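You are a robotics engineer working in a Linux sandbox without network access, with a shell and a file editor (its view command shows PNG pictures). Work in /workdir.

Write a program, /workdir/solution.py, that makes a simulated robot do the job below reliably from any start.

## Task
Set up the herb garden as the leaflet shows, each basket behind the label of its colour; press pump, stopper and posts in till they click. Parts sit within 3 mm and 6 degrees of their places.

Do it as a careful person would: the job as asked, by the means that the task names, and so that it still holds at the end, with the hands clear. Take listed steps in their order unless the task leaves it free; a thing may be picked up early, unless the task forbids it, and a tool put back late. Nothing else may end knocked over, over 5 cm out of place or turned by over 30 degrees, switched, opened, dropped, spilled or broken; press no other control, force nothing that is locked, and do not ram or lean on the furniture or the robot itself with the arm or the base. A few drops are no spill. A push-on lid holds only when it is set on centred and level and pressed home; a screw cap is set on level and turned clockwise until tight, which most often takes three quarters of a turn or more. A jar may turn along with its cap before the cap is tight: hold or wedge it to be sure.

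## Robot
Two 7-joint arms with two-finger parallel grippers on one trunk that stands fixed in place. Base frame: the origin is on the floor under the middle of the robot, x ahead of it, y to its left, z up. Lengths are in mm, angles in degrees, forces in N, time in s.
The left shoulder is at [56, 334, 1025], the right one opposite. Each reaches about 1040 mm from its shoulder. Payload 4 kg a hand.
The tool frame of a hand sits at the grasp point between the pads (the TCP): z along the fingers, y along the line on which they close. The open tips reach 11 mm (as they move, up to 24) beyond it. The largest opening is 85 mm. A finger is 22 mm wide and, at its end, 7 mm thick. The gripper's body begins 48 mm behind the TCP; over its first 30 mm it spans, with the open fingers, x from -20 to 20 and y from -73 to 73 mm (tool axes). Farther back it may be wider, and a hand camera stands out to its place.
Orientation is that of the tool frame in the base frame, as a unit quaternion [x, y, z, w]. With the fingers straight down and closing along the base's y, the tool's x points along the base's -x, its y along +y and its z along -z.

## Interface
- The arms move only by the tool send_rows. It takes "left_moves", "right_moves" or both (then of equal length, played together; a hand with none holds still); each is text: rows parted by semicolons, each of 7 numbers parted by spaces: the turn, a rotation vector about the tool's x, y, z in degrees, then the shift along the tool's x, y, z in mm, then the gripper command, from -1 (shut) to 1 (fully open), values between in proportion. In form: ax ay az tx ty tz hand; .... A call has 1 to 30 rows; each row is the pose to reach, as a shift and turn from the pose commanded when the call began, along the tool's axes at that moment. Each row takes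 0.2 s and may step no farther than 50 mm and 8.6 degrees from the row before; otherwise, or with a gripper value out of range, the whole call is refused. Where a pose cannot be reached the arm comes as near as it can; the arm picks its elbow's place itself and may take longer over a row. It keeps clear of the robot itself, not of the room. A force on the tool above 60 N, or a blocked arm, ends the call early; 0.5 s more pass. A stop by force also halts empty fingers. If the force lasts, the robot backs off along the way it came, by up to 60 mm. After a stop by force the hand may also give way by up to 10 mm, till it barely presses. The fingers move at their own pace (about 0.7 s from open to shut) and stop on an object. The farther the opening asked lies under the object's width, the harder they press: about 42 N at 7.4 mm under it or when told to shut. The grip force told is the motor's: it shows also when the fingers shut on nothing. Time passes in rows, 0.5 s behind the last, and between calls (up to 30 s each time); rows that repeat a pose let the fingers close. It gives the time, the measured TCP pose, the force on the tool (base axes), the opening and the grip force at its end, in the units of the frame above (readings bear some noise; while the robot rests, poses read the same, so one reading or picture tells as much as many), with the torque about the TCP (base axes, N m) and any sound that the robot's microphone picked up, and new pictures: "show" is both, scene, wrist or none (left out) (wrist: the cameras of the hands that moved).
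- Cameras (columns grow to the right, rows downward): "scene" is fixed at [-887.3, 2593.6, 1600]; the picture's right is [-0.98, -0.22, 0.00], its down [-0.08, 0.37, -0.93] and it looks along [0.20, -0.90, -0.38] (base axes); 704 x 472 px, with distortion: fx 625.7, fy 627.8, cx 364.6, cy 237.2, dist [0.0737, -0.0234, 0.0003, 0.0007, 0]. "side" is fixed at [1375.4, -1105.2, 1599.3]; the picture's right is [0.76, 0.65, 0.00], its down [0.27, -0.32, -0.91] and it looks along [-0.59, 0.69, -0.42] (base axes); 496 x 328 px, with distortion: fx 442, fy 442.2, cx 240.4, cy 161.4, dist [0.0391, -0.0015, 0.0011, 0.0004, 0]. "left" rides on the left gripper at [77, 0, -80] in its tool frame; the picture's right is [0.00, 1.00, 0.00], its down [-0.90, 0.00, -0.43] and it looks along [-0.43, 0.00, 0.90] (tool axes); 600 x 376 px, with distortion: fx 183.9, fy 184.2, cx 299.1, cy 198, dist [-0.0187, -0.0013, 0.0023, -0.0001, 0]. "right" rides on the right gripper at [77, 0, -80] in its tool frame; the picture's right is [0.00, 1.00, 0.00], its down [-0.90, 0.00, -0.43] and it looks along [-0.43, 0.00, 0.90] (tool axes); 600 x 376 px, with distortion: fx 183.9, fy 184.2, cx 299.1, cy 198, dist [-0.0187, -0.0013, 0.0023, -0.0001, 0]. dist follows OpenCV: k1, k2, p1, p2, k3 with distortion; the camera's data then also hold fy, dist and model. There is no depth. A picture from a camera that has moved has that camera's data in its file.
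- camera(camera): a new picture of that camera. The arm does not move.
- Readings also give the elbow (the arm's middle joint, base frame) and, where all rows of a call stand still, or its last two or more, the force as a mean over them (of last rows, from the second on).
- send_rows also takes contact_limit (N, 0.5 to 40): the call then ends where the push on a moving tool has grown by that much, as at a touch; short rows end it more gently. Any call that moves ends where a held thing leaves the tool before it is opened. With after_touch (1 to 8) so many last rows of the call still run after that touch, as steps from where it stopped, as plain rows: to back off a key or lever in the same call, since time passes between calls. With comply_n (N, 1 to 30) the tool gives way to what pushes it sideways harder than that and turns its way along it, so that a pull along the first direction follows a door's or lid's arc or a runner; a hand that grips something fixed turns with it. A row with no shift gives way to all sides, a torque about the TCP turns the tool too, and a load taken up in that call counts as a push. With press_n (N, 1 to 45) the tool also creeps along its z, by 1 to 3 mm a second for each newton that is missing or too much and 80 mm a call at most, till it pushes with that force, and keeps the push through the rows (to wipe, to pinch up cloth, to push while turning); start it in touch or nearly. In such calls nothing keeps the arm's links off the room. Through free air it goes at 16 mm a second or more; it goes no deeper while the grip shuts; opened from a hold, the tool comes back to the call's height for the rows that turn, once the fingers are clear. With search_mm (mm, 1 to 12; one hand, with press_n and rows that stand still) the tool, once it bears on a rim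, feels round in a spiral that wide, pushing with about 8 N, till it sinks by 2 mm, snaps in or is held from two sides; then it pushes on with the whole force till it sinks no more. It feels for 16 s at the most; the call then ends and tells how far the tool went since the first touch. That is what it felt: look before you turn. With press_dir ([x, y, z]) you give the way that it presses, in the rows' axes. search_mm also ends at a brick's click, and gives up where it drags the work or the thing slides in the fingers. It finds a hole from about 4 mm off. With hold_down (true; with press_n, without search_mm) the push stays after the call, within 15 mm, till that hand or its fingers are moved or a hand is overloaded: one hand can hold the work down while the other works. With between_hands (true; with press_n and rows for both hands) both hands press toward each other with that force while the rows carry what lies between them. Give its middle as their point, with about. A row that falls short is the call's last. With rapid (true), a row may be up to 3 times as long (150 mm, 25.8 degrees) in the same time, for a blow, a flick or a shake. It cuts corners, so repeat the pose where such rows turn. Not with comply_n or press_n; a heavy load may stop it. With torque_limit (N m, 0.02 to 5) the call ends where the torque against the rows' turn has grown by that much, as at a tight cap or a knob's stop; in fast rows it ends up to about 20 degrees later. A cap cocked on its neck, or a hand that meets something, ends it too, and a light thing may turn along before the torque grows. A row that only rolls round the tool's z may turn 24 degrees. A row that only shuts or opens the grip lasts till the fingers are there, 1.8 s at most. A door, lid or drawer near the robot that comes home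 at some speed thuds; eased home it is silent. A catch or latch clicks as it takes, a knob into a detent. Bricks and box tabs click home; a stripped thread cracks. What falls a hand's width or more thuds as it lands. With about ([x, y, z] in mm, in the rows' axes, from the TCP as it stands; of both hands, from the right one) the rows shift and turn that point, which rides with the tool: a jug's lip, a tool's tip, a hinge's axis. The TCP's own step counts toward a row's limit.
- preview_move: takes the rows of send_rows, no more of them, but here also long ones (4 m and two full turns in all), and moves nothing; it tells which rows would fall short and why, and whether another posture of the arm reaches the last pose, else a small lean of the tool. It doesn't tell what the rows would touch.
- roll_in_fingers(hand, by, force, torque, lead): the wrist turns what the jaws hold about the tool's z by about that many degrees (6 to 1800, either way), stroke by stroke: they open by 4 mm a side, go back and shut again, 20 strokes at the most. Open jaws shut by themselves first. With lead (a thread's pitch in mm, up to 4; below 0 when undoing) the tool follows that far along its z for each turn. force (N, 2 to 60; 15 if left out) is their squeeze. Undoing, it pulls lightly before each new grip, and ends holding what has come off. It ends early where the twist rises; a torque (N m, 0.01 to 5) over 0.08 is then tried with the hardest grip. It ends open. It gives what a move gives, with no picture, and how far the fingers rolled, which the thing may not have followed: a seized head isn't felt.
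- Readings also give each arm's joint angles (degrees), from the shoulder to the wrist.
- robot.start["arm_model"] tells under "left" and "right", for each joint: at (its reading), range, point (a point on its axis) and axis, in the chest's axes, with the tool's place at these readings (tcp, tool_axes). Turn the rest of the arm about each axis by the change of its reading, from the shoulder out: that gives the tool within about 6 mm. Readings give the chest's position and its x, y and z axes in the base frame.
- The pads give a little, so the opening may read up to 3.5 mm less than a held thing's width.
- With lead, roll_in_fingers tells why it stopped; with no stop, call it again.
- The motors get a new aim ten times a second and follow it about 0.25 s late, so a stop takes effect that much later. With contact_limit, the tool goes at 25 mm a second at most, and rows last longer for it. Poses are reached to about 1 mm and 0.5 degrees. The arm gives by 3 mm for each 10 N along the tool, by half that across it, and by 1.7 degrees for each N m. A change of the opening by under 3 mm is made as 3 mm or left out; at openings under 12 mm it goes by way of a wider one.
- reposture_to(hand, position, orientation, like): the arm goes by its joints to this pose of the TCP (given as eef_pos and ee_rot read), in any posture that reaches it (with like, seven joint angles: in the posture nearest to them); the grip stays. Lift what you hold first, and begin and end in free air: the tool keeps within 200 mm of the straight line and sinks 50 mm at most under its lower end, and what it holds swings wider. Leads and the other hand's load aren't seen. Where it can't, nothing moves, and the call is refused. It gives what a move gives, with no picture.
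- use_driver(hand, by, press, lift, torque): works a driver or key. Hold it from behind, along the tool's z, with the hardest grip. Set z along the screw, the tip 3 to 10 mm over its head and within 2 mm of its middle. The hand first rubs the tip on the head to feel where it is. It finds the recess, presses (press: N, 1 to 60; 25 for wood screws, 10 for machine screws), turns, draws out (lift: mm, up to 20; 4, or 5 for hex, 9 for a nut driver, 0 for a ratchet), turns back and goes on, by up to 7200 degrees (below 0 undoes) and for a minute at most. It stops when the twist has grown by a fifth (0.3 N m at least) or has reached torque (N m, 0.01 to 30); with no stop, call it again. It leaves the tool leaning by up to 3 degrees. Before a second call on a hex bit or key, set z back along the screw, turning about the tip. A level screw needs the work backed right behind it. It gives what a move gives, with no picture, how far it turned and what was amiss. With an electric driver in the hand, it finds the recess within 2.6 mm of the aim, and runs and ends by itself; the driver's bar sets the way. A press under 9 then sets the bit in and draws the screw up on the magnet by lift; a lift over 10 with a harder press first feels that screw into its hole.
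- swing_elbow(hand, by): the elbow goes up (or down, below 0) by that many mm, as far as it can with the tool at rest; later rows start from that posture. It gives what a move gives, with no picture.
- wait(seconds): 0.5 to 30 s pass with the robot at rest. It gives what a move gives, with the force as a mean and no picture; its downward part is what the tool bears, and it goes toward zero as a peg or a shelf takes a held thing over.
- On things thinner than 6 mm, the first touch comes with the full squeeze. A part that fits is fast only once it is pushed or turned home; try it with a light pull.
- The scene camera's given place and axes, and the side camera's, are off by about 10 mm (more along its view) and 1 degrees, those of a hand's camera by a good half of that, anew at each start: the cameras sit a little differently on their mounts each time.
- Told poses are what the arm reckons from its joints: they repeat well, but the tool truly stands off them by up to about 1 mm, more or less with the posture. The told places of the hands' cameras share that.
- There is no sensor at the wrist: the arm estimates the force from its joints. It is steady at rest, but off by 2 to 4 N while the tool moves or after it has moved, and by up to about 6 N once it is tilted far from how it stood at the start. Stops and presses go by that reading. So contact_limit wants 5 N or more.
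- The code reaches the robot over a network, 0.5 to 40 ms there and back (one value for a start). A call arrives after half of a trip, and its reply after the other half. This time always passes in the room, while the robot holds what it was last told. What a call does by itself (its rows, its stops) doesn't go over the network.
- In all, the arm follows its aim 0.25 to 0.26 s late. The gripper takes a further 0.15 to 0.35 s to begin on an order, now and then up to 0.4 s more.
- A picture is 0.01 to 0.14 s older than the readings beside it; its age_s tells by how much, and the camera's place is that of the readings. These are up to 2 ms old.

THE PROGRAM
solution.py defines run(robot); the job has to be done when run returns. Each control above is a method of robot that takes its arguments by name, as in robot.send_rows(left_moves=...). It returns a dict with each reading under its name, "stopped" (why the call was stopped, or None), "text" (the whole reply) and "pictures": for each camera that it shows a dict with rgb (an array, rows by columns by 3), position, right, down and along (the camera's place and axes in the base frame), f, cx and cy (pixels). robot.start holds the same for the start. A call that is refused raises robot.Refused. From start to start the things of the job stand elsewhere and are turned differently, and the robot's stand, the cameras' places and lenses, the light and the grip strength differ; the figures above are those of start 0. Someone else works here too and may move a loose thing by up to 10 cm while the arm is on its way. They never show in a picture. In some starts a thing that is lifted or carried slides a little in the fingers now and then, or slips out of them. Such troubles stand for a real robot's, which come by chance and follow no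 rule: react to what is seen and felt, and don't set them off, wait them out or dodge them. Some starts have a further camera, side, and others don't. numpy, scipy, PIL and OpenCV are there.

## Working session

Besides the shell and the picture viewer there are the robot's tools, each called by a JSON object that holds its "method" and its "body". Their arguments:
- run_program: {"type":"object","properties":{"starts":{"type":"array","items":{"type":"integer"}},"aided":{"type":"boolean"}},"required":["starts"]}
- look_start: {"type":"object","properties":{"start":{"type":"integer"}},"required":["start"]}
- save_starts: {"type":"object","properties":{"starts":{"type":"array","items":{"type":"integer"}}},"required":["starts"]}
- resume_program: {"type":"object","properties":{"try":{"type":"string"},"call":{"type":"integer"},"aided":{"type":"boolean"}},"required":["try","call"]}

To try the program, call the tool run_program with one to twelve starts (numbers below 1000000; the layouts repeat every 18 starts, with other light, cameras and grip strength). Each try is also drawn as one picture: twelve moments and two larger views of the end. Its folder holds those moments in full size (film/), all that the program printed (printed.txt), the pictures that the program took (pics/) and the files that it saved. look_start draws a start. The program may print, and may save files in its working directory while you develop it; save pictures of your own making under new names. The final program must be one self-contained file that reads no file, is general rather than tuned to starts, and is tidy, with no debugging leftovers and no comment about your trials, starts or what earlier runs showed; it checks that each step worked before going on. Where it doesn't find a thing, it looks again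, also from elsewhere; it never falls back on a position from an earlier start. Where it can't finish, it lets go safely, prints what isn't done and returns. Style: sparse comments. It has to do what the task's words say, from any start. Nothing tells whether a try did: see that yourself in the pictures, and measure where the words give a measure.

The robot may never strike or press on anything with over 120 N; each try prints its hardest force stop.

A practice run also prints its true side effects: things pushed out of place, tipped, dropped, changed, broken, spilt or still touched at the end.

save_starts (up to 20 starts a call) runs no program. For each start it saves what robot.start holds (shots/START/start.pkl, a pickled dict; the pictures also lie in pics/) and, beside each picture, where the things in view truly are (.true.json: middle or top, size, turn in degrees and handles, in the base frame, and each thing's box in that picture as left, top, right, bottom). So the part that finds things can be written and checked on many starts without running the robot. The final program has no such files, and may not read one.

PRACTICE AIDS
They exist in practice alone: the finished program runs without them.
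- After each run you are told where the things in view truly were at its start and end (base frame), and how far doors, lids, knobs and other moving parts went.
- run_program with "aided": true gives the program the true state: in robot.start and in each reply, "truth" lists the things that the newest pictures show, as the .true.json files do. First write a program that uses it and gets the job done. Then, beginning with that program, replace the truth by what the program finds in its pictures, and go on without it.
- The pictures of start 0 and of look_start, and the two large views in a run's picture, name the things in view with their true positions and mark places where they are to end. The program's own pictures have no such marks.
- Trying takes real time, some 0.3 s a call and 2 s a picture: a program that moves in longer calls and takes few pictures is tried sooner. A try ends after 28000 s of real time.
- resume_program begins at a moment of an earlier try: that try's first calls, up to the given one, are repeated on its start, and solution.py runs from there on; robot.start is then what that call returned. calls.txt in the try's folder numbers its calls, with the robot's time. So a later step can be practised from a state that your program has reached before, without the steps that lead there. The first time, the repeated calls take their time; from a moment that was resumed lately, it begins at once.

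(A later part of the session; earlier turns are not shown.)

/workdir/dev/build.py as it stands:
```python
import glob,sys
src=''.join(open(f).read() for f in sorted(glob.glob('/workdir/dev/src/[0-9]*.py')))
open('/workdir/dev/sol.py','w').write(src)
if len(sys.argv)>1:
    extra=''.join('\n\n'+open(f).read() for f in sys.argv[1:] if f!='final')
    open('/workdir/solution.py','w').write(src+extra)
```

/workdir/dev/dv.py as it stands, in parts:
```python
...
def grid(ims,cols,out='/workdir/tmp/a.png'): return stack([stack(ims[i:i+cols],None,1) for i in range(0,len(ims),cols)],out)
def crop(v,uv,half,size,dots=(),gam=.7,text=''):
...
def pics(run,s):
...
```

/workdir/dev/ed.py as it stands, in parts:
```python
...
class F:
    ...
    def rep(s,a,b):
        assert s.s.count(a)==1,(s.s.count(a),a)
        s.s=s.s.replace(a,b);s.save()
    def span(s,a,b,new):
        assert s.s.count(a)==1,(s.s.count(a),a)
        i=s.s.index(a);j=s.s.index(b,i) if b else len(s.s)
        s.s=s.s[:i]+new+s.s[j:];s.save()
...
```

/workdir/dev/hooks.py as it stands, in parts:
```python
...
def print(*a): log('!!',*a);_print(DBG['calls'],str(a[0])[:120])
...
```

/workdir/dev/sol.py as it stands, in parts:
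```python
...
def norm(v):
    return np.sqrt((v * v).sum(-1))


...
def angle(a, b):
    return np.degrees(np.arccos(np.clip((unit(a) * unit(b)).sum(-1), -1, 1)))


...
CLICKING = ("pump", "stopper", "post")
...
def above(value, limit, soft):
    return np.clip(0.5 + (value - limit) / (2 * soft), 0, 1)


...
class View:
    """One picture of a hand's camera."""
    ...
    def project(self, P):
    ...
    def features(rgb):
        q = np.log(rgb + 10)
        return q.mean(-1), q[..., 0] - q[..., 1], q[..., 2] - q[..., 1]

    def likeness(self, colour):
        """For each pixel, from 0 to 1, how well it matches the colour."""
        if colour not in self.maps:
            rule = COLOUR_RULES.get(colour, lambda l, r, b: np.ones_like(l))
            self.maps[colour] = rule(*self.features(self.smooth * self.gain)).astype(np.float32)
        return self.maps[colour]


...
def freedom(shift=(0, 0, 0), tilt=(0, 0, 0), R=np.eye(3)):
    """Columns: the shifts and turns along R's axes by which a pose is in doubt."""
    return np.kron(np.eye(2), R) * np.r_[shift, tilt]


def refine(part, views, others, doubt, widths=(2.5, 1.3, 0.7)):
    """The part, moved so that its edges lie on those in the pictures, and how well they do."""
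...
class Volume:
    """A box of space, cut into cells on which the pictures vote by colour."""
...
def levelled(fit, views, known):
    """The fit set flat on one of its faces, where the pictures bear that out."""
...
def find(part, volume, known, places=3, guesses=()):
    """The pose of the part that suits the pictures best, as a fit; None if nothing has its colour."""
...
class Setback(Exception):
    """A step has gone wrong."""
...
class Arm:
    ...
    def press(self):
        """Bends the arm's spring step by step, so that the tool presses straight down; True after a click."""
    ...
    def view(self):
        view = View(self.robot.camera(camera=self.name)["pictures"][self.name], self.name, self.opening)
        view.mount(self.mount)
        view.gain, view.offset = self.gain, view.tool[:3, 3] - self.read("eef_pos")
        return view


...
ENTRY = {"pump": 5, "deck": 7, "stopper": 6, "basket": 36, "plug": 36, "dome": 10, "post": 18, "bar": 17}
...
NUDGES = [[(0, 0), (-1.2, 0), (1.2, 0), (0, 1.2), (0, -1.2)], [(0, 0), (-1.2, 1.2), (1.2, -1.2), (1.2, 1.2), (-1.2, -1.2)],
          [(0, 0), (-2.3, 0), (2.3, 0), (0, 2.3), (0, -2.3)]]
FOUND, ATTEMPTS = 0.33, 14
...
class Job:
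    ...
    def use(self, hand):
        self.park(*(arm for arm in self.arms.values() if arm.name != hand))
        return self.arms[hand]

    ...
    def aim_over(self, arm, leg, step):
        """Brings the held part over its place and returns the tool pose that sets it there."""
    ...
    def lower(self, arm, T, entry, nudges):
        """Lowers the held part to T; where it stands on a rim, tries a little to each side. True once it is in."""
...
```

```bash
cd /workdir && cat dev/src/80_job*; cat dev/hooks.py
```

```text
# ---------------------------------------------------------------- the job

# The left camera's places for looking over the table, with the tool's yaw and tilt; mirrored for the right one.
SURVEY = [((520, 450, 1060), 0, 32), ((520, 270, 1060), 0, 32), ((520, 90, 1060), 0, 32), ((540, -60, 1060), 0, 32),
          ((700, 30, 1060), 30, 30), ((640, 200, 1060), -20, 5), ((720, 330, 1060), -50, 25), ((600, 420, 1040), -70, 45)]
BOARD_FROM_TANK = pose((-84, 0, -12))
# Soft parts are gripped only till the fingers feel this force.
SOFT = {"plug": 1.0, "dome": 2.5}
# Heights over its seat from which a part is looked at, and at which it begins to enter.
HOVER = {"pump": 72, "deck": 28, "stopper": 25, "basket": 50, "plug": 50, "dome": 28, "post": 32, "bar": 32}
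ENTRY = {"pump": 5, "deck": 7, "stopper": 6, "basket": 36, "plug": 36, "dome": 10, "post": 18, "bar": 17}
# Shifts by which a part that stands on a rim is tried again, in three rounds with a new look before each.
NUDGES = [[(0, 0), (-1.2, 0), (1.2, 0), (0, 1.2), (0, -1.2)], [(0, 0), (-1.2, 1.2), (1.2, -1.2), (1.2, 1.2), (-1.2, -1.2)],
          [(0, 0), (-2.3, 0), (2.3, 0), (0, 2.3), (0, -2.3)]]
FOUND, ATTEMPTS = 0.33, 14

Step = collections.namedtuple("Step", "kind colour base seat")


class Job:
    def __init__(self, robot):
        self.robot = robot
        self.arms = {hand: Arm(robot, hand) for hand in HANDS}
        self.tank, self.board, self.deck = Part("tank"), Part("board"), Part("deck")
        self.baskets = [Part("basket", colour) for colour in BASKET_COLOURS]
        self.parts = [self.tank, self.board, self.deck, Part("bar"), *self.baskets, Part("pump"), Part("stopper")]
        self.parts += [Part(kind) for kind in 3 * ["plug"] + 3 * ["dome"] + 2 * ["post"]]
        self.held = self.grasp = None
        self.surveys, self.shunned, self.cleared, self.labels = 0, [], [], BASKET_COLOURS

    def others(self, *but):
        return [part for part in self.parts if part.T is not None and part is not self.held and part not in but]

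    def steps(self):
        """The steps that are still to be done, in their order."""
        tank, deck = self.tank, self.deck
        steps = [Step("pump", None, tank, pose((*CRADLE, 6))), Step("deck", None, tank, pose(58 * Z)),
                 Step("stopper", None, deck, pose((*FILLER_SEAT, 5)))]
        steps += [Step("basket", colour, deck, pose((*at, -25))) for colour, at in zip(self.labels, BASKET_SEATS)]
        steps += [Step(kind, None, basket, pose(z * Z)) for kind, z in (("plug", 4), ("dome", 39)) for basket in self.baskets]
        steps += [Step("post", None, tank, pose((*at, 47))) for at in POST_SEATS] + [Step("bar", None, tank, pose(168 * Z))]
        return [step for step in steps if not any(
            part.placed and part.kind == step.kind and part.base is step.base and norm(part.on_base[:3, 3] - step.seat[:3, 3]) < 8
            for part in self.parts)]

    def read_labels(self, views):
        """Notes the colours of the deck's labels, from left to right."""
        votes = np.zeros((3, 3))
        for view, (i, (_, y)) in itertools.product(views, enumerate(BASKET_SEATS)):
            P = to_world(self.deck.T, vec(*itertools.product((-47, -44, -41), y + np.arange(-18, 19, 3), [11])))
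            pixels = view.project(P[view.sees(P, self.others(self.deck))])
            votes[i] += [sample(view.likeness(colour), pixels).sum() for colour in BASKET_COLOURS]
        order = max(itertools.permutations(range(3)), key=lambda order: votes[range(3), order].sum())
        self.labels = [BASKET_COLOURS[k] for k in order]

    # ---- moving

    def points(self, arm):
        """The hand and what it holds, as points in the tool's frame."""
        points = [hand_points(round(opening)) for opening in (arm.opening, max(arm.aim, arm.opening))]
        if self.held:
            points[1] = np.pad(to_local(self.grasp, self.held.shape.skin), ((0, 0), (0, 1)))
        return np.vstack(points)

    def stops(self, arm, start, end):
        stops = way(arm.name, start, end, self.points(arm), self.others())
        if stops is None:
            raise OutOfReach("there is no clear way")
        return stops[1:]

    def travel(self, arm, end, then=()):
        """Goes to end in a posture that also reaches the poses that are to follow."""
        for elbow in (35, 0, -40, 70, None):
            stops = self.stops(arm, arm.command, end)
            if arm.able([*stops, *then]):
                return arm.follow(stops, 30 if self.held else 42)
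            if elbow is not None:
                aloft = vec(540, np.clip(arm.pose[1, 3], *sorted(arm.side * vec(150, 400))), 1080)
                arm.follow(self.stops(arm, arm.command, pose(aloft, arm.command[:3, :3])))
                with contextlib.suppress(self.robot.Refused):
                    arm.unwind(pose(aloft, end[:3, :3]), elbow)
        raise OutOfReach(f"the {arm.name} arm cannot get there")

    def park(self, *arms):
        for arm in arms:
            if norm(arm.pose[:3, 3] - arm.rest[:3, 3]) > 20:
                self.travel(arm, arm.rest)

    def use(self, hand):
        self.park(*(arm for arm in self.arms.values() if arm.name != hand))
        return self.arms[hand]

    # ---- looking

    def look(self, arm, tools):
        views, arm.aim = [], FULL_OPENING
        for T in tools:
            with contextlib.suppress(OutOfReach):
                self.travel(arm, T)
                views.append(arm.view())
        if not views:
            raise OutOfReach("the camera cannot get there")
        return views

    def look_at(self, arm, part):
        tools = vantages(arm.name, part, self.others(part), 2)
        return self.look(arm, sorted(tools, key=lambda T: norm(T[:3, 3] - arm.pose[:3, 3])))

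    def settle(self, part, T):
        """Notes a part's pose, and that of all that sits on it."""
        part.T = T
        if part is self.tank:
            self.board.T = T @ BOARD_FROM_TANK
        for child in self.parts:
            if child.placed and child.base is part:
                self.settle(child, T @ child.on_base)

    def survey(self):
        """Looks over the whole table, each time from somewhat elsewhere, and finds what is not where it was."""
        shift = vec(30, 35, 15) * (0, 1, -1)[self.surveys % 3] * (1, 1, 0) + 15 * Z * bool(self.surveys)
        views = []
        if not self.surveys:
            for arm in self.arms.values():
                arm.face_away()
                arm.follow([arm.rest])
                arm.unwind(arm.rest, 35)
        for hand in HANDS:
            arm = self.use(hand)
            turns = [(eye, orientation(yaw * arm.side, tilt)) for eye, yaw, tilt in SURVEY]
            own = self.look(arm, [pose((eye + shift) * (1, arm.side, 1) - R @ CAMERA_MOUNT[:3, 3], R) for eye, R in turns])
            if not self.surveys:
                arm.mount, arm.gain = mount_error(own), board_gain(own)
                arm.offset = np.median([view.offset for view in own], axis=0)
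            for view in own:
                view.mount(arm.mount)
                view.gain = arm.gain
            views += own
        self.surveys += 1
        self.take_stock(views)

    def take_stock(self, views):
        lost = []
        for part in self.parts:
            if part.T is None:
                lost.append(part)
            elif part is not self.board:
                fit = refine(part, views, self.others(part), freedom((3, 3, 3), (3, 3, 3)))
                if fit.count > 150 and fit.score < (0.6 * FOUND if part.placed else 1.2 * FOUND):
                    lost.append(part)
                elif not part.placed:
                    self.settle(part, levelled(fit, views, self.others(part)).T)
                    part.views = views
        volume = Volume(views, *WORK_SPACE) if lost else None
        for i, part in enumerate(lost):
            if part is not self.board:
                known = self.others(*(other for other in lost[i:] if other is not self.board or part is self.tank))
                guesses = [self.board.T @ pose((*at, 12)) for at in HOLDERS] if part.kind == "post" and self.board in known else []
                fit = find(part, volume, known, min(2 + self.surveys, 6), guesses + [part.T] * (part.T is not None))
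                if not fit or fit.score < FOUND or merit(fit, known) < 1.8:
                    part.T = part.T if part.placed else None
                elif not part.placed or misplacement(part, fit.T) > 5:
                    part.placed, part.views = False, views
                    self.settle(part, fit.T)
        if self.tank.T is None:
            raise Setback("the tank is not to be seen")

    def inspect(self, arm, part):
        """Fits a loose part to two close pictures."""
        views, others = self.look_at(arm, part), self.others(part)
        fit = refine(part, views, others, freedom((4, 4, 3), (6, 6, 6)), (5, 2.5, 1.3, 0.7))
        if fit.score < FOUND:
            raise Setback(f"the {part.name} is not where it was")
        if part.kind in ("plug", "dome", "pump"):
            older = sorted(part.views, key=lambda view: norm(view.eye - part.centre))[:4] if misplacement(part, fit.T) < 5 else []
            best = find(part, Volume(views + older, fit.centre - 50, fit.centre + 50), others, 1, [fit.T]) or fit
            if angle(best.T[:3, 2], fit.T[:3, 2]) > 30:
                fit = refine(best, views, others, freedom((3, 3, 3), (3, 3, 3)))
        part.T, part.views = levelled(fit, views, others).T, views

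    def refit(self, base, views, hiding=()):
        """Fits the tank, and what lies between it and this base, to close pictures."""
        if base is not self.tank:
            self.refit(base.base, views, hiding)
        doubt = freedom((3, 3, 1.5), (0.1, 0.1, 1)) if base is self.tank else freedom((1, 1, 0.5), (0.1, 0.1, 0.5))
        fit = refine(base, views, [*self.others(base), *hiding], doubt, (4, 2, 1, 0.7)[2 * (base is not self.tank):])
        if fit.score > 0.25:
            self.settle(base, fit.T)
        elif fit.count > 60 and base is self.tank:
            raise Setback("the tank is not where it was")

    def in_hand(self, view):
        """The held part as the picture shows it."""
        part = self.held.at(view.tool @ inverse(self.grasp))
        ray, y = unit(part.centre - view.eye), view.tool[:3, 1]
        across = unit(np.cross(y, ray))
        firm = refine(part, [view], [], freedom((0.7, 0.3, 0.1), (0.3, 0.6, 0.3), np.column_stack([across, y, np.cross(across, y)])), (1.3, 0.7))
        part.score = 0
        return firm if firm.score > 0.25 else part

    # ---- handling

    def pick(self, arm, part, leg):
        grasp, others = inverse(part.T) @ leg.pick, self.others(part)
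        openings = np.round(leg.width) + vec(LEAST_PLAY, 14, 20)
        rooms = [gaps(leg.pick[None], hand_points(opening), others, np.inf).min() for opening in openings]
        arm.aim = max(opening for opening, room in zip(openings, rooms) if room >= min(rooms[0] - 0.3, 3))
        target = self.stance(arm, part, leg.target, grasp, leg.width)
        above = shifted(leg.pick, 45 * Z)
        self.travel(arm, above, [leg.pick, above, shifted(target, 35 * Z), target])
        fit = refine(part, [arm.view()], others, freedom((1, 1, 0.3), (0.3, 0.3, 1)))
        if fit.count > 15 and fit.score < 0.17:
            raise Setback(f"the {part.name} has gone")
        tool = (fit.T if fit.score > FOUND else part.T) @ grasp
        arm.reach(shifted(tool, 35 * Z))
        if arm.feel_down(tool) > 3:
            raise Setback(f"the fingers met something on their way to the {part.name}")
        if part.kind in SOFT:
            arm.pinch(leg.width, SOFT[part.kind])
        else:
            arm.grip(leg.width - (4.5 if part.kind == "basket" else 10))
        if arm.empty or abs(arm.opening - leg.width) > 4.5:
            raise Setback(f"the fingers missed the {part.name}")
        self.held, self.grasp, part.views = part, grasp @ pose(to_local(tool, arm.pose[:3, 3]) * (1, 0, 1)), []
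        self.gripped = arm.view()

    def stance(self, arm, part, T, grasp, width):
        """The best tool pose for having the part at T in this grasp."""
        costs, tools = stances(part.kind, T, grasp[None], vec(width), self.others(part), [arm.name], slack=2.5)
        if np.isinf(costs[0, 0]):
            raise Setback(f"the {part.name} cannot be set down as it is held")
        return tools[0, 0]

    def aim_over(self, arm, leg, step):
        """Brings the held part over its place and returns the tool pose that sets it there."""
        part, lift = self.held, (HOVER[self.held.kind] if leg.last else 25) * Z

        def tool():
            T = step.base.T @ shifted(step.seat, DROP.get(part.kind, 0) * Z) if leg.last else leg.target
            return self.stance(arm, part, T, self.grasp, leg.width)

        T = tool()
        self.travel(arm, shifted(T, lift), [T])
        for _ in range(3):
            view = arm.view()
            seen = self.in_hand(view)
            if arm.empty and (part.kind not in SOFT or seen.score < FOUND):
                raise Slipped("it has left the fingers")
            self.grasp = inverse(seen.T) @ view.tool
            if leg.last:
                self.refit(step.base, [view], [seen])
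            before, T = T, self.nearest(tool(), T)
            if norm(T[:3, 3] - before[:3, 3]) < 3.5 and angle(T[:3, 2], before[:3, 2]) < 3:
                break
            arm.reach(shifted(T, lift))
        return T

    def nearest(self, T, to):
        """Of the tool poses that put the held part where T does, the one most like another."""
        spins = np.arange(-180, 180, 1.0 if self.held.kind in ROUND else 360 / len(symmetries(self.held.kind)))
        tools = [T @ inverse(self.grasp) @ pose(R=turn(spin * Z)) @ self.grasp for spin in [0, *spins[len(spins) == 1:]]]
        return max(tools, key=lambda tool: np.trace(tool[:3, :3].T @ to[:3, :3]))

    def lower(self, arm, T, entry, nudges):
        """Lowers the held part to T; where it stands on a rim, tries a little to each side. True once it is in."""
        beyond, inside = 1 if self.held.kind in SOFT else 3, min(entry / 2, 8) + 1.5 * (self.held.kind in CLICKING)
        for nudge in nudges:
            aim = shifted(T, (*nudge, 0))
            arm.reach(shifted(aim, (entry + 4) * Z))
            if arm.feel_down(shifted(aim, -beyond * Z)) - beyond < inside or arm.clicked:
                return True
            arm.ease()
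        return False

    def release(self, arm):
        arm.ease()
        part, self.held = self.held, None
        part.T = arm.pose @ inverse(self.grasp)
        arm.grip(arm.opening + LEAST_PLAY + 1)
        arm.follow([shifted(arm.command, 45 * Z)], 15)

    def set_down(self, arm, leg):
        self.lower(arm, self.aim_over(arm, leg, None), 8, [(0, 0)])
        self.release(arm)

    def put(self, arm, leg, step):
        part, arm.clicked = self.held, False
        try:
            for nudges in NUDGES:
                T = self.aim_over(arm, leg, step)
                if self.lower(arm, T, ENTRY[part.kind], nudges) and (part.kind not in CLICKING or arm.press()):
                    return self.release(arm)
                arm.follow([shifted(T, (ENTRY[part.kind] + 6) * Z)], 10)
            raise Setback(f"the {part.name} does not go in")
        finally:
            if arm.clicked and part.kind in CLICKING:
                part.seat(step.base, step.base.T @ step.seat)

    def confirm(self, arm, part, step):
        """Looks whether the part sits in its place, and notes where it is."""
        part.T = step.base.T @ step.seat
        views = self.look_at(arm, part)
        self.refit(step.base, views)
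        goal = step.base.T @ step.seat
        fit = refine(part.at(goal), views, self.others(part), freedom((2, 2, 1.5), (2.5, 2.5, 2.5)))
        off = fit.centre - part.at(goal).centre
        if fit.score > 0.28 and norm(off) < 2.7 and misplacement(fit, goal) < 5:
            part.seat(step.base, shifted(goal, off * (1, 1, 0)) if part.kind in ROUND else fit.T)
            if part is self.deck:
                self.read_labels(views)
        elif fit.score > FOUND:
            part.T = fit.T
        else:
            raise Setback(f"the {part.name} is not in its place")

    def take(self, part, goal, hand):
        """Looks closely at a part and picks it up; returns the arm and the leg that it is to make."""
        self.inspect(self.use(hand), part)
        leg = route(part, goal, self.others(part), self.shunned, hand=hand)
        if not leg:
            raise Setback(f"the {part.name} cannot be taken")
        arm = self.use(leg.hand)
        self.shunned.append((leg.hand, leg.pick))
        self.pick(arm, part, leg)
        self.shunned.clear()
        return arm, leg

    def make_room(self, parts, goal):
        """Moves away the nearest loose thing to these parts or to their goal that has not been moved yet."""
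        P = np.vstack([to_world(T, parts[0].shape.skin) for T in (goal, *(part.T for part in parts))])
        loose = [other for other in self.others(self.tank, self.board, *parts, *self.cleared) if not other.placed]
        for other in sorted(loose, key=lambda other: other.distance(P).min()):
            leg = other.distance(P).min() < 70 and route(other, None, self.others(other), self.shunned)
            if leg:
                self.cleared.append(other)
                return self.set_down(*self.take(other, None, leg.hand))
        self.cleared.clear()
        raise Setback(f"no {parts[0].name} can be reached")

    def advance(self, step):
        """Moves one part once for this step."""
        goal = step.base.T @ step.seat
        loose = [part for part in self.others() if (part.kind, part.colour) == step[:2] and not part.placed]
        if not loose:
            raise Setback(f"no {step.kind} is to be seen")
        for part in loose:
            if misplacement(part, goal) < 5 and part.kind not in CLICKING:
                self.confirm(self.use(HANDS[int(goal[1, 3] < 0)]), part, step)
                if part.placed:
                    return
        for direct in (True, False):
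            plans = [(leg, part) for part in loose if (leg := route(part, goal, self.others(part), self.shunned, direct))]
            if plans:
                break
        else:
            return self.make_room(loose, goal)
        leg, part = min(plans, key=lambda plan: plan[0].cost)
        arm, leg = self.take(part, goal, leg.hand)
        if not leg.last:
            return self.set_down(arm, leg)
        self.put(arm, leg, step)
        if part.kind not in CLICKING:
            self.confirm(arm, part, step)

    def set_aside(self, arm):
        """Sets the held part down on the board; failing that, on whatever is under it."""
        part, width = self.held, arm.opening
        part.T = arm.pose @ inverse(self.grasp)
        places = resting_places(part, self.others())
        costs = [stances(part.kind, T, self.grasp[None], vec(width), self.others(), [arm.name], slack=2.5)[0][0, 0] for T in places]
        with contextlib.suppress(Setback, self.robot.Refused):
            if np.isfinite(costs).any():
                return self.set_down(arm, Leg(0, arm.name, width, None, places[np.argmin(costs)], False))
        arm.feel_down(shifted(arm.command, -min(arm.command[2, 3] - BOARD_Z, 145) * Z))

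    def recover(self, slipped):
        """Lets go of what is held and lifts the hands clear."""
        for arm in self.arms.values():
            with contextlib.suppress(Setback, self.robot.Refused):
                arm.ease()
                if self.held and not (slipped or self.held.placed) and arm.aim < FULL_OPENING:
                    self.set_aside(arm)
            with contextlib.suppress(Setback, self.robot.Refused):
                if arm.aim < FULL_OPENING:
                    arm.grip(arm.opening + LEAST_PLAY)
                if arm.pose[2, 3] < 900:
                    arm.follow([shifted(arm.command, 60 * Z)], 15)
        if self.held and not self.held.placed:
            self.held.T = None
        self.held = None

    def work(self):
        """Does the steps in order, till a last look shows them all done or one has failed too often."""
        tries, known = collections.Counter(), False
        while max(tries.values(), default=0) < ATTEMPTS:
            steps = self.steps()
            tries[len(steps)] += 1
            try:
                if known and steps:
                    self.advance(steps[0])
                else:
                    self.survey()
                    known = self.surveys % 3 == 0 or all(part.T is not None for part in self.parts)
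                    if not self.steps():
                        break
            except (Setback, self.robot.Refused) as trouble:
                print(f"{steps[0].kind if steps else 'last look'}: {trouble}")
                self.recover(isinstance(trouble, Slipped))
                known = False


def run(robot):
    job = Job(robot)
    job.work()
    for arm in job.arms.values():
        with contextlib.suppress(Setback, robot.Refused):
            job.park(arm)
    left = [" ".join(filter(None, (step.colour, step.kind))) for step in job.steps()]
    print("Not done: " + ", ".join(left) if left else "The herb garden is set up.")
import pickle, time, traceback
np.set_printoptions(suppress=True, precision=1, linewidth=250)
KIND={'garden tank':'tank','water pump':'pump','grow deck':'deck','filler stopper':'stopper','basil basket':'basket','thyme basket':'basket','dill basket':'basket','peat plug':'plug','clear dome':'dome','lamp post':'post','light bar':'bar','garden board':'board'}
DBG=dict(calls=0,pics=[],truth=[],t0=time.time(),job=None)
_print=print;LOG=open('log.txt','w')
def log(*a): _print('[%d p%d %ds]'%(DBG['calls'],len(DBG['pics']),time.time()-DBG['t0']),*a,flush=True,file=LOG)
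def print(*a): log('!!',*a);_print(DBG['calls'],str(a[0])[:120])
def terr(part):
    c=[t for t in DBG['truth'] if KIND.get(t['name'])==part.kind]
    if not c or part.T is None: return ''
    t=min(c,key=lambda t:norm(part.centre-t['centre']))
    return 'err%s tilt %.0f/%d'%(part.centre-t['centre'],angle(part.T[:3,2],Z),t['tilt'])+('' if part.kind in ROUND else ' yaw %.1f/%d'%(np.degrees(np.arctan2(-part.T[0,1],part.T[1,1]))-90,t['yaw']))
class Spy:
    def __init__(s,r): s.r=r;s.start=r.start;s.Refused=r.Refused
    def __getattr__(s,n):
        def call(**k):
            DBG['calls']+=1
            try: rep=getattr(s.r,n)(**k)
            except s.Refused as e: log('REFUSED',n,e);raise
            if n=='camera':
                DBG['truth']=rep.get('truth') or [];DBG['last']=dict(rep['pictures'][k['camera']],hand=k['camera'],truth=DBG['truth'],call=DBG['calls'])
            elif n=='preview_move':
                if 'short' in rep['text']: log('   preview',rep['text'][-170:])
            elif n=='reposture_to': log('   reposture',k['hand'],np.round(k['like']),'->',np.round(rep[k['hand']+'_joint angles']),rep['stopped'] or '')
            elif (rep.get('stopped') and ('contact_limit' not in k or 'passed its limit' in rep['stopped'] or 'left the' in rep['stopped'])) or rep.get('heard'): log('   stop',rep.get('stopped'),'heard',rep.get('heard'))
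            return rep
        return call
def wrap(cls,name,after):
    f=getattr(cls,name)
    def g(*a,**k):
        r=f(*a,**k);after(r,*a);return r
    setattr(cls,name,g)
_refine=refine
def refine(*a,**k):
    r=_refine(*a,**k);DBG.setdefault('fits',[]).append(r);del DBG['fits'][:-12];return r
def sc(n=1): return ' '.join('%s %.2f/%d'%(f.kind,f.score,f.count) for f in DBG['fits'][-n:])
def onview(v,arm):
    j=DBG['job'];c=DBG['last'];c['jpg']=cv2.imencode('.png',c.pop('rgb'))[1]
    c.update(width=v.opening,mount=arm.mount,gain=arm.gain,tag=traceback.extract_stack()[-3].name,parts=[(p.kind,p.colour,p.T) for p in j.others()],held=j.held and (j.held.kind,j.held.colour,j.grasp))
    DBG['pics'].append(c)
def dsc(h,T): return 'tilt%d tw%d d%d'%(angle(T[:3,2],-Z)*np.sign(T[2,0]+.01),twist_of(h,T)[0],norm(wrist_of(h,T)))
def rel(p): return to_local(p.base.T,p.T[:3,3]) if p.placed else 'NOT PLACED'
wrap(Arm,'view',onview)
wrap(Arm,'feel_down',lambda r,a,T,*_:log('   down left %.1f xy'%r,(a.pose[:3,3]-T[:3,3])[:2],'load',a.load,'w %.1f'%a.opening,'STOP' if a.reply['stopped'] else ''))
def stockerr(j):
    T={(t['name'],tuple(t['centre'])):t for c in DBG['pics'][-16:] for t in c['truth']}.values();out=[]
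    for p in j.others(j.board):
        e=[norm(p.centre-t['centre']) for t in T if KIND.get(t['name'])==p.kind]
        if e and min(e)>4: out.append('OFF %s %s %.0f'%(p.name,p.centre,min(e)))
    return out
def onsend(r,a,*_):
    if traceback.extract_stack()[-3].name=='press': log('   bear',a.load,a.pose[:3,3],a.command[:3,3]-a.pose[:3,3],np.round(a.read('wrist_torque')*100),(r or '')[30:70])
wrap(Arm,'send',onsend)
wrap(Arm,'press',lambda r,a:log('   eased',r,a.load,a.pose[:3,3]))
def thand(p,v):
    c=[t for t in DBG['truth'] if KIND.get(t['name'])==p.kind]
    if not c: return ''
    t=min(c,key=lambda t:norm(p.centre-t['centre']))
    return 'TRUE%s tilt %d/%.0f'%((vec(*t['centre'])-p.centre)@v.tool[:3,:3],t['tilt'],angle(p.T[:3,2],Z))
wrap(Arm,'grip',lambda r,a,o:log('    grip %.1f: %.1f f %.1f'%(o,a.opening,a.read('grip_force'))) if traceback.extract_stack()[-3].name=='pinch' and a.aim<DBG.get('aim',99) and not DBG.update(aim=a.aim) else DBG.update(aim=a.aim))
wrap(Job,'take_stock',lambda r,j,v:log('stock',[p.name+' LOST' for p in j.parts if p.T is None],stockerr(j),'steps left',len(j.steps()),{h:(a.mount,a.gain) for h,a in j.arms.items()} if j.surveys==1 else ''))
wrap(Job,'inspect',lambda r,j,a,p:log('INSPECT',p.name,a.name,p.centre,terr(p),sc()))
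wrap(Job,'pick',lambda r,j,a,p,l:log('  picked c%.0f'%l.cost,dsc(a.name,l.pick),'last' if l.last else 'STAGE','w %.1f/%.1f f %.1f'%(a.opening,l.width,a.read('grip_force')),np.round(a.read('joint angles')).astype(int),sc(),thand(p.at(j.gripped.tool@inverse(j.grasp)),j.gripped)))
def onhand(r,j,v):
    d=inverse(v.tool)@r.T;e=inverse(j.grasp);F=DBG['fits']
    log('  inhand',to_world(d,r.shape.centre)-to_world(e,r.shape.centre),rotvec_of(d[:3,:3]@e[:3,:3].T),sc(),thand(j.held.at(v.tool@e),v))
wrap(Job,'in_hand',onhand)
wrap(Job,'aim_over',lambda r,j,a,l,s:log('  over',dsc(a.name,r),np.round(a.read('joint angles')).astype(int),*((sc(1+(s.base.kind!='tank')+(s.base.kind=='basket')),terr(s.base)) if l.last else ())))
def onconf(r,j,a,p,s,*_):
    f=DBG['fits'][-1];g=s.base.T@s.seat
    log('  CONFIRM',p.name,p.placed,f.centre-p.at(g).centre,'mis %.1f'%misplacement(f,g),sc(),terr(f))
wrap(Job,'confirm',onconf)
_init=Job.__init__
def _i(j,r): _init(j,r);DBG['job']=j
Job.__init__=_i
ATTEMPTS=9
_run=run
def run(robot):
    try: _run(Spy(robot))
    finally:
        pickle.dump(DBG['pics'],open('pics.pkl','wb'));log('end cpu %.0f'%time.process_time())
```

```bash
cd /workdir/dev && cat ed.py dv.py t_stock.py; ls ../runs | tail -8; grep -h "INSPECT plug" ../runs/029_start*/log.txt ../runs/02[35]_start*/log.txt 2>/dev/null
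```

```text
import glob
class F:
    def __init__(s,n): s.p=n if '.' in n else glob.glob('/workdir/dev/src/%s*'%n)[0];s.s=open(s.p).read()
    def rep(s,a,b):
        assert s.s.count(a)==1,(s.s.count(a),a)
        s.s=s.s.replace(a,b);s.save()
    def span(s,a,b,new):
        assert s.s.count(a)==1,(s.s.count(a),a)
        i=s.s.index(a);j=s.s.index(b,i) if b else len(s.s)
        s.s=s.s[:i]+new+s.s[j:];s.save()
    def save(s): open(s.p,'w').write(s.s)
import sys,os,pickle,glob,time;sys.path.insert(0,'/workdir/dev')
os.system('python /workdir/dev/build.py')
from sol import *
import sol
from PIL import Image
np.set_printoptions(suppress=True,linewidth=170,precision=2)
_L,_X,_k=pickle.load(open('/workdir/tmp/fing3.pkl','rb'));CAL=dict(zip(_k,_X))
def mkview(c,s,hand=None,w=None):
    v=View(c,hand or c['hand'],w or c['width']);v.truth=c.get('truth');v.tag=c.get('tag')
    if (s,v.hand) in CAL: v.mount(CAL[s,v.hand])
    return v
def views(run,s): return [mkview(c,s) for c in pickle.load(open(f'/workdir/runs/{run:03d}_start{s}/views.pkl','rb'))]
KIND={'garden tank':'tank','water pump':'pump','grow deck':'deck','filler stopper':'stopper','basil basket':'basket','thyme basket':'basket','dill basket':'basket','peat plug':'plug','clear dome':'dome','lamp post':'post','light bar':'bar','garden board':'board'}
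COL={'basil basket':'green','thyme basket':'purple','dill basket':'yellow'}
def tpose(t):
    k=KIND[t['name']];R=turn(Z*(t['yaw']+90));c=vec(*t['centre'])
    if k=='board': return pose((c[0],c[1],720),R)
    if k=='pump' and 80<t['tilt']<100: R=R@turn(-90*Y)
    T=pose(c-R@SHAPES[k].centre,R)
    if t['tilt']==0: T[2,3]=t['foot_top_z'][0]
    return T
def stack(ims,out=None,ax=0):
    o=1-ax;w=max(i.shape[o] for i in ims);pad=lambda i:[(0,3),(0,w-i.shape[1]),(0,0)] if ax==0 else [(0,w-i.shape[0]),(0,3),(0,0)]
    im=np.concatenate([np.pad(i,pad(i)) for i in ims],ax)
    if out: Image.fromarray(im).save(out)
    return im
def grid(ims,cols,out='/workdir/tmp/a.png'): return stack([stack(ims[i:i+cols],None,1) for i in range(0,len(ims),cols)],out)
def crop(v,uv,half,size,dots=(),gam=.7,text=''):
    S=size/(2*half);g=(np.arange(size)+.5)/S-half
    mx,my=np.meshgrid((uv[0]+g).astype(np.float32),(uv[1]+g).astype(np.float32))
    im=cv2.remap(v.rgb,mx,my,cv2.INTER_CUBIC);im=np.ascontiguousarray((255*(im/255)**gam).astype(np.uint8))
    for pts,col in dots:
        for p in pts:
            q=((p-uv+half)*S-.5)
            if abs(q).max()<5000: cv2.circle(im,(int(q[0]*16),int(q[1]*16)),16,col,-1,cv2.LINE_AA,4)
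    if text: cv2.putText(im,text,(2,12),0,.42,(255,0,0))
    return im
def overlay(v,kind,T,size=300,text='',step=None):
    sh=SHAPES[kind];P,t,o=own_edges(sh,to_local(T,v.eye),step or max(2.5,sh.radius/15));P=to_world(T,P);k=~v.behind_fingers(P)
    uv=v.project(P);h=v.project(to_world(T,sh.hull));c=(h.min(0)+h.max(0))/2
    return crop(v,c,min(np.ptp(h,axis=0).max()*.6+3,300),size,[(uv[k&(o!=0)],(255,0,0)),(uv[k&(o==0)],(0,255,255))],text=text)
def overlay(v,kind,T,size=300,text='',step=None,others=()):
    sh=SHAPES[kind];P,t,o,_=own_edges(sh,to_local(T,v.eye),step or max(2.5,sh.radius/15));P=to_world(T,P);k=v.sees(P,others)
    uv=v.project(P);h=v.project(to_world(T,sh.hull));c=(h.min(0)+h.max(0))/2
    return crop(v,c,min(np.ptp(h,axis=0).max()*.6+3,300),size,[(uv[k&(o!=0)],(255,0,0)),(uv[k&(o==0)],(0,255,255))],text=text)
def scene(V):
    tr={}
    for v in V:
        for t in v.truth or []: tr[(t['name'],tuple(t['centre']))]=t
    out=[]
    for t in tr.values():
        if t['name'] in KIND:
            p=Part(KIND[t['name']],COL.get(t['name']),tpose(t));p.truth=t;out.append(p)
    return out
def balance(V,S=None):
    for h in HANDS:
        W=[v for v in V if v.hand==h]
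        if W:
            g=board_gain(W)
            for v in W: v.gain=g;v.maps={}
SURV=[(9,s) for s in(0,1,3,4,7,8,11,13,15,17)]
def pics(run,s):
    out=[]
    C=pickle.load(open(f'/workdir/runs/{run:03d}_start{s}/pics.pkl','rb'));last={c['hand']:c for c in C}
    for c in C:
        c['mount'],c['gain']=last[c['hand']]['mount'],last[c['hand']]['gain']
        c['rgb']=cv2.imdecode(c['jpg'],1);v=View(c,c['hand'],c['width']);v.mount(c['mount']);v.gain=c['gain']
        v.truth,v.tag,v.call=c['truth'],c['tag'],c['call'];v.parts=[Part(*p) for p in c['parts']]
        v.held=c['held'] and Part(c['held'][0],c['held'][1],v.tool@inverse(c['held'][2]));out.append(v)
    return out
from dv import *
class R: 
    start={f'{h}_{k}':v for h in HANDS for k,v in (('eef_pos',[0,0,0]),('ee_rot',[0,0,0,1]))}
def test(V,name):
    S=scene(V);j=Job(R);j.surveys=1;t=time.time();j.take_stock(V);out=[];sc=[]
    for r in j.parts:
        if r.T is None: out.append(r.name+' LOST');continue
        if r.kind=='board': continue
        p=min([p for p in S if p.kind==r.kind and p.colour==r.colour],key=lambda p:norm(p.centre-r.centre))
        f=refine(r,V,j.others(r),freedom((.1,.1,.1),(.1,.1,.1)),(.7,));sc.append('%s%.0f/%.0f'%(r.kind[:2],100*f.score,support_gap(r,j.others(r))))
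        if norm(r.centre-p.centre)>3.5 or abs(angle(r.T[:3,2],Z)-p.truth['tilt'])>5 or r.kind in('deck','tank') and misplacement(r,p.T)>4: out.append('%s %s tilt %.0f/%d'%(r.name,r.centre-p.centre,angle(r.T[:3,2],Z),p.truth['tilt']))
    print(name,'%.0fs'%(time.time()-t),' '.join(sc),out,flush=True)
    pickle.dump([(p.kind,p.colour,p.T) for p in j.others()],open(f'/workdir/tmp/det{int(name.split(":")[1])%18}.pkl','wb'))
for a in sys.argv[1:]:
    run,s=map(int,a.split(':'))
    if run==9: V=views(9,s);balance(V)
    else: V=pics(run,s)[:16]
    test(V,a)
026_start3
027_start3
028_start3
029_start24
029_start31
029_start35
029_start7
030_start35
[275 p61 551s] INSPECT plug right [ 663.7 -159.6  755.1] err[-0.3 -0.6  0.1] tilt 0/0 plug 0.66/91
[315 p68 628s] INSPECT plug right [ 702.2 -463.6  743.4] err[-0.8  0.4  0.4] tilt 0/0 plug 0.75/125
[348 p75 689s] INSPECT plug right [ 848.7 -139.2  743.7] err[-0.3 -0.2  0.7] tilt 0/0 plug 0.79/139
[369 p78 815s] INSPECT plug left [ 662.  -110.3  755.8] err[-1.   0.7  0.8] tilt 0/0 plug 0.59/130
[411 p85 900s] INSPECT plug right [ 614.5 -294.8  755. ] err[-0.5  2.2 -0. ] tilt 0/0 plug 0.78/126
[443 p92 955s] INSPECT plug right [ 851.3 -167.4  742.5] err[-0.7  1.6 -0.5] tilt 0/0 plug 0.74/155
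[274 p61 547s] INSPECT plug left [703.3 -94.2 755.3] err[0.3 0.8 0.3] tilt 0/0 plug 0.64/136
[313 p68 616s] INSPECT plug right [ 648.8 -334.   756.1] err[ 0.8 -1.   1.1] tilt 0/0 plug 0.59/147
[341 p75 693s] INSPECT plug right [ 835.  -176.7  732.1] err[ 1.  -0.7  2.1] tilt 84/84 plug 0.27/234
[369 p80 765s] INSPECT plug left [594.8 114.5 741.9] err[ 0.8  0.5 -0.1] tilt 82/84 plug 0.27/91
```

```bash
cd /workdir/dev && cat > t_brown.py <<'E'
from dv import *
import matplotlib; matplotlib.use('Agg'); import matplotlib.pyplot as plt
E
python -c "import matplotlib" 2>&1; cat > t_brown.py <<'E'
from dv import *
V=pics(29,7)
ims=[]
for i in (73,74,78,79,59,60):
    v=V[i];S=[p for p in v.parts if p.kind=='plug']
    p=min(S,key=lambda p:norm(v.project(p.centre)-(300,150))+ 300*(angle(p.T[:3,2],Z)<30)*(i>70))
    uv=v.project(p.centre)
    a=crop(v,uv,32,256,gam=.5)
    l,r,b=View.features(v.smooth*v.gain)
    row=[a]
    for m,lo,hi in ((l,3,5.5),(r,0,.6),(b,-.6,.1),(r+b,-.3,.3),(v.likeness('brown'),0,1)):
        g=(np.arange(256)+.5)/4-32
        mx,my=np.meshgrid((uv[0]+g).astype(np.float32),(uv[1]+g).astype(np.float32))
        q=cv2.remap(m.astype(np.float32),mx,my,cv2.INTER_NEAREST)
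        row.append(cv2.applyColorMap((np.clip((q-lo)/(hi-lo),0,1)*255).astype(np.uint8),cv2.COLORMAP_JET)[...,::-1])
    ims+=row
    print(i,v.tag,v.gain)
grid(ims,6)
E
python t_brown.py
```

```text
Traceback (most recent call last):
  File "<string>", line 1, in <module>
    import matplotlib
ModuleNotFoundError: No module named 'matplotlib'
73 look [1.02 1.01 1.11]
74 look [1.02 1.01 1.11]
78 look [0.87 0.91 1.03]
79 look [0.87 0.91 1.03]
59 look [0.87 0.91 1.03]
60 look [0.87 0.91 1.03]
```

View /workdir/tmp/a.png

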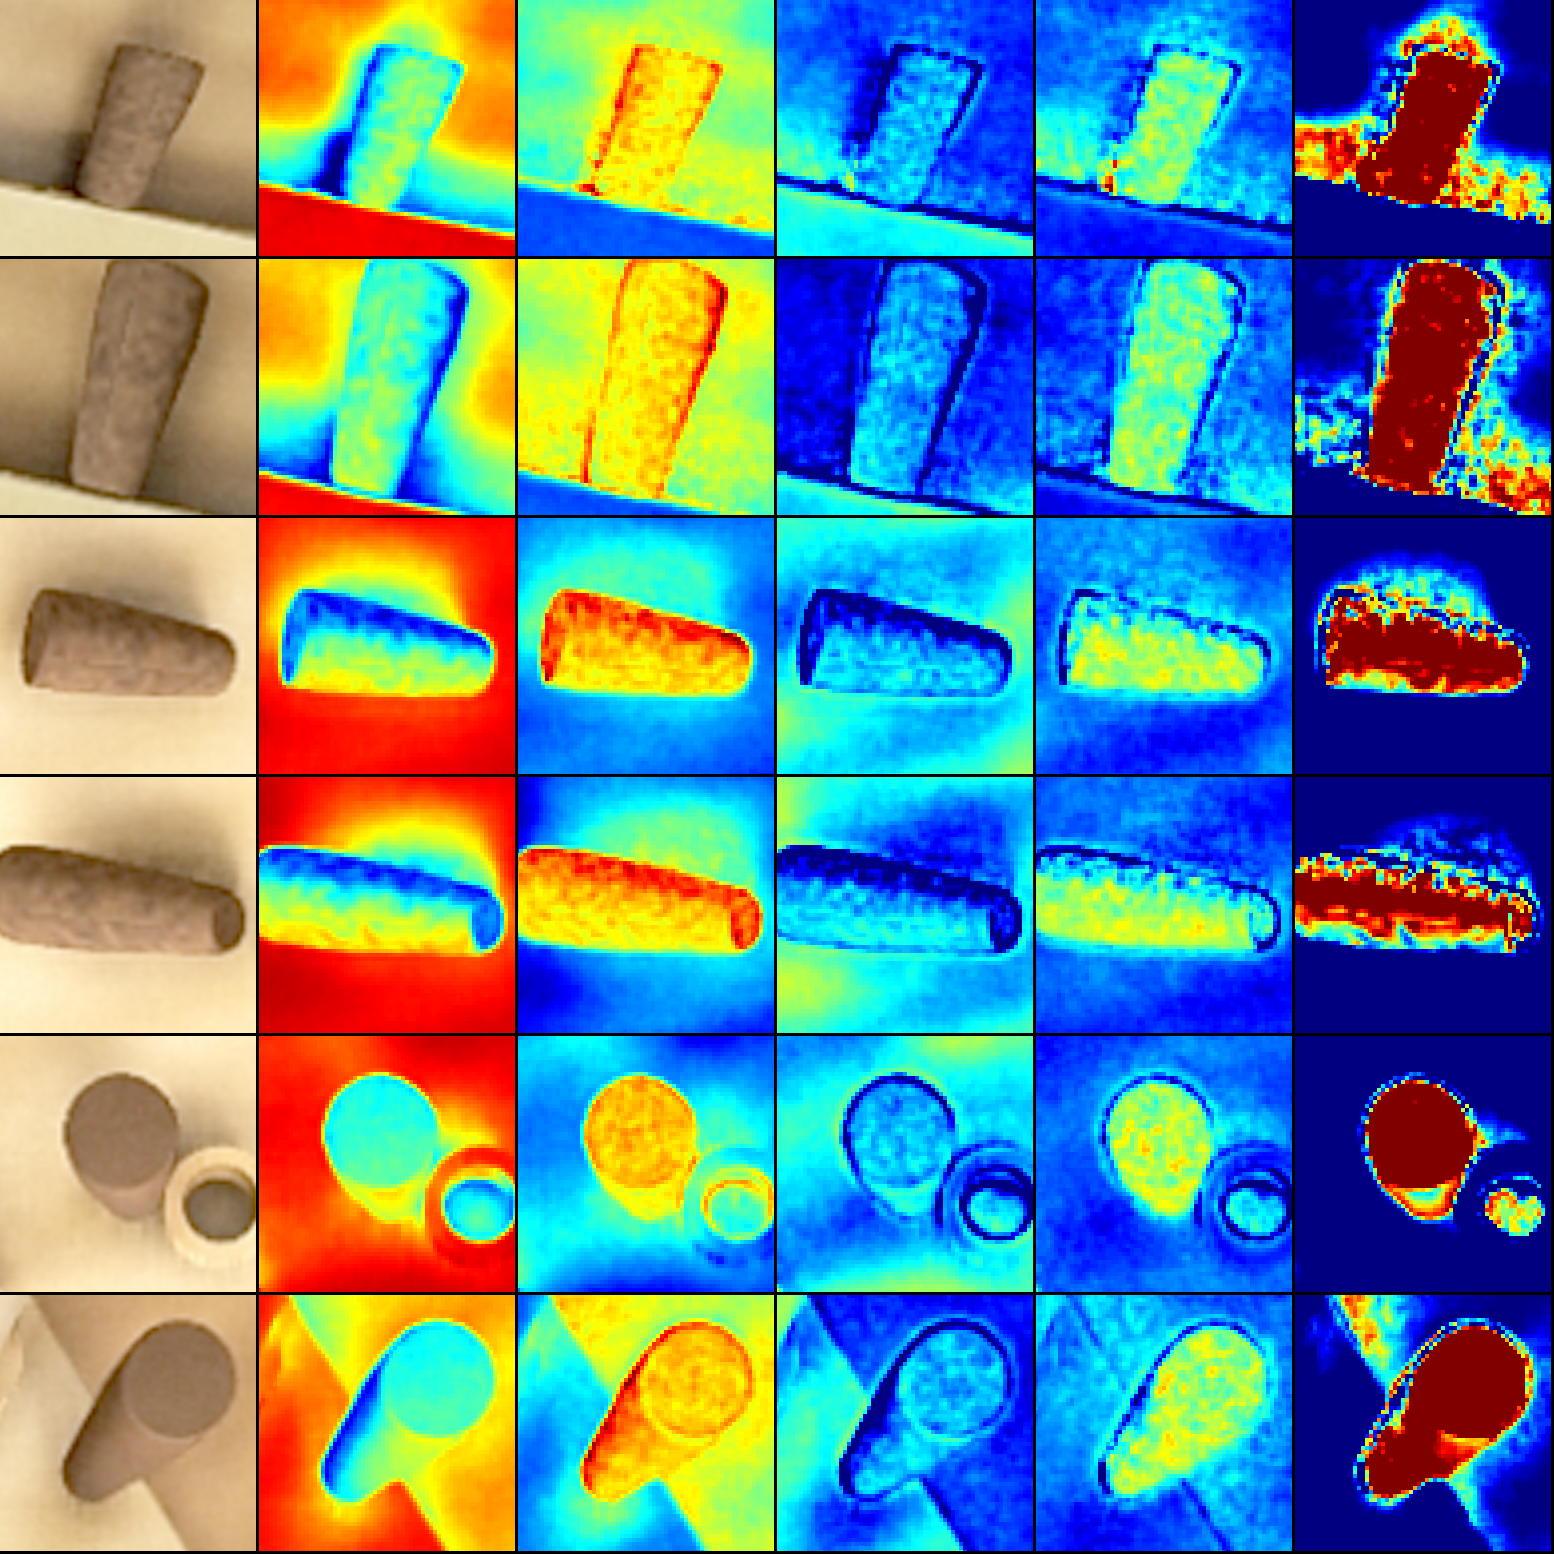

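```bash
cd /workdir/dev && nproc && python - <<'E'
from ed import F
f=F('40')
f.rep("above(-l, -4.6, 0.2) * above(r, 0.22, 0.08) * above(r + b, -0.13, 0.08) * above(-b, 0.05, 0.1)","above(-l, -4.7, 0.2) * above(r, 0.22, 0.08) * above(2 * r + b, 0.2, 0.1) * above(-b, 0.05, 0.1)")
f=F('80')
f.span('''        if fit.score < FOUND:
            raise Setback(f"the {part.name} is not where it was")
        if part.kind in ("plug"''','''        part.T, part.views = levelled(fit, views, others).T, views''','''        if part.kind in ("plug", "dome", "pump"):
            older = sorted(part.views, key=lambda view: norm(view.eye - part.centre))[:4] * int(norm(fit.centre - part.centre) < 4)
            best = find(part, Volume(views + older, fit.centre - 50, fit.centre + 50), others, 1, [fit.T])
            fit = refine(best, views, others, freedom((3, 3, 3), (0.5, 0.5, 3)), (1.3, 0.7))
        if fit.score < FOUND:
            raise Setback(f"the {part.name} is not where it was")
''')
f.rep('''            for nudges in NUDGES:
                T = self.aim_over(arm, leg, step)
                if self.lower(arm, T, ENTRY[part.kind], nudges) and (part.kind not in CLICKING or arm.press()):''','''            for nudges, depths in zip(NUDGES, PRESSES):
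                T = self.aim_over(arm, leg, step)
                if self.lower(arm, T, ENTRY[part.kind], nudges) and (part.kind not in CLICKING or arm.press(depths)):''')
f.rep('''FOUND, ATTEMPTS''','''# How far the arm's spring is bent, step by step, to press a part in; likewise in three rounds.
PRESSES = [(8, 12, *range(15, 36, 2), *more) for more in ((), (37, 39), (38, 41, 46))]
FOUND, ATTEMPTS''')
f=F('70')
f.rep("def press(self):","def press(self, depths):")
f.rep("for depth in (8, 12, *np.arange(15, 38, 2), 42, 48):","for depth in depths:")
E
python t_brown.py >/dev/null; (python t_stock.py 9:0 9:1 9:3 9:4 & python t_stock.py 9:7 9:8 9:11 9:13 & python t_stock.py 9:15 9:17 29:24 & python t_stock.py 29:31 29:35 29:7 ; wait) 2>&1 | cut -c1-260
```

```text
2
Traceback (most recent call last):
  File "/workdir/dev/t_stock.py", line 1, in <module>
    from dv import *
  File "/workdir/dev/dv.py", line 6, in <module>
    np.set_printoptions(suppress=True,linewidth=170,precision=2)
    ^^
NameError: name 'np' is not defined
29:31 52s ta59/-0 de56/0 ba66/1 ba59/-1 ba57/-1 ba56/0 pu59/1 st67/0 pl74/-1 pl70/0 pl67/-0 do54/0 do50/-1 do47/-0 po50/-0 po46/-1 []
9:7 57s ta66/-0 de59/0 ba79/-0 ba69/-0 ba70/-0 ba68/-0 pu62/-0 st81/-1 pl81/1 pl73/0 pl69/-1 do68/-0 do69/-1 do80/-1 po57/0 po49/0 []
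9:15 65s ta64/-0 de58/0 ba74/-0 ba69/-1 ba67/-0 ba66/-0 pu61/0 st75/-0 pl79/0 pl80/0 pl82/1 do71/-1 do66/-1 do63/-2 po59/1 po52/0 []
9:8 54s ta67/-0 de51/-1 ba68/-1 ba65/-0 ba66/-0 ba64/0 pu56/-0 st72/-1 pl88/1 pl77/1 pl82/-0 do60/-0 do65/-0 do66/-0 po59/1 po57/1 ['deck [ 1.65  0.6  -1.05] tilt 5/6']
29:35 59s ta55/-0 de57/-1 ba60/-1 ba66/0 ba64/0 ba64/0 pu60/1 st69/-0 pl84/1 pl74/1 pl76/1 do57/2 do51/0 do48/0 po60/0 po59/1 []
9:17 61s ta55/-0 de50/-1 ba64/-2 ba54/-0 ba56/-1 ba55/0 pu50/-1 st61/-1 pl67/0 pl71/-1 pl63/1 do53/-1 do52/0 do49/-1 po50/-1 po46/1 []
9:11 60s ta63/-0 de55/-0 ba64/-0 ba66/-1 ba63/-1 ba64/-0 pu58/-0 st68/-1 pl82/-0 pl75/0 pl79/0 do57/-2 do54/-2 do63/-2 po62/1 po57/-0 ['dome [ 0.64 -0.5  -1.36] tilt 21/27']
29:7 58s ta59/-0 de55/-0 ba78/-1 ba62/0 ba60/0 ba59/0 pu60/-1 st78/-1 pl66/0 pl69/1 pl64/-0 do65/-1 do60/-1 do70/-0 po51/1 po43/0 []
29:24 53s ta62/-0 de53/-0 ba70/-0 ba61/0 ba61/0 ba59/0 pu62/0 st72/-1 pl72/0 pl71/0 pl75/1 do61/-0 do61/1 do60/1 po56/0 po53/0 []
9:13 35s ta62/0 de60/-0 ba75/-1 ba67/0 ba68/0 ba67/0 pu66/0 st73/-0 pl83/1 pl76/1 pl71/-0 do65/0 do64/0 do60/-0 po53/1 po50/1 []
```

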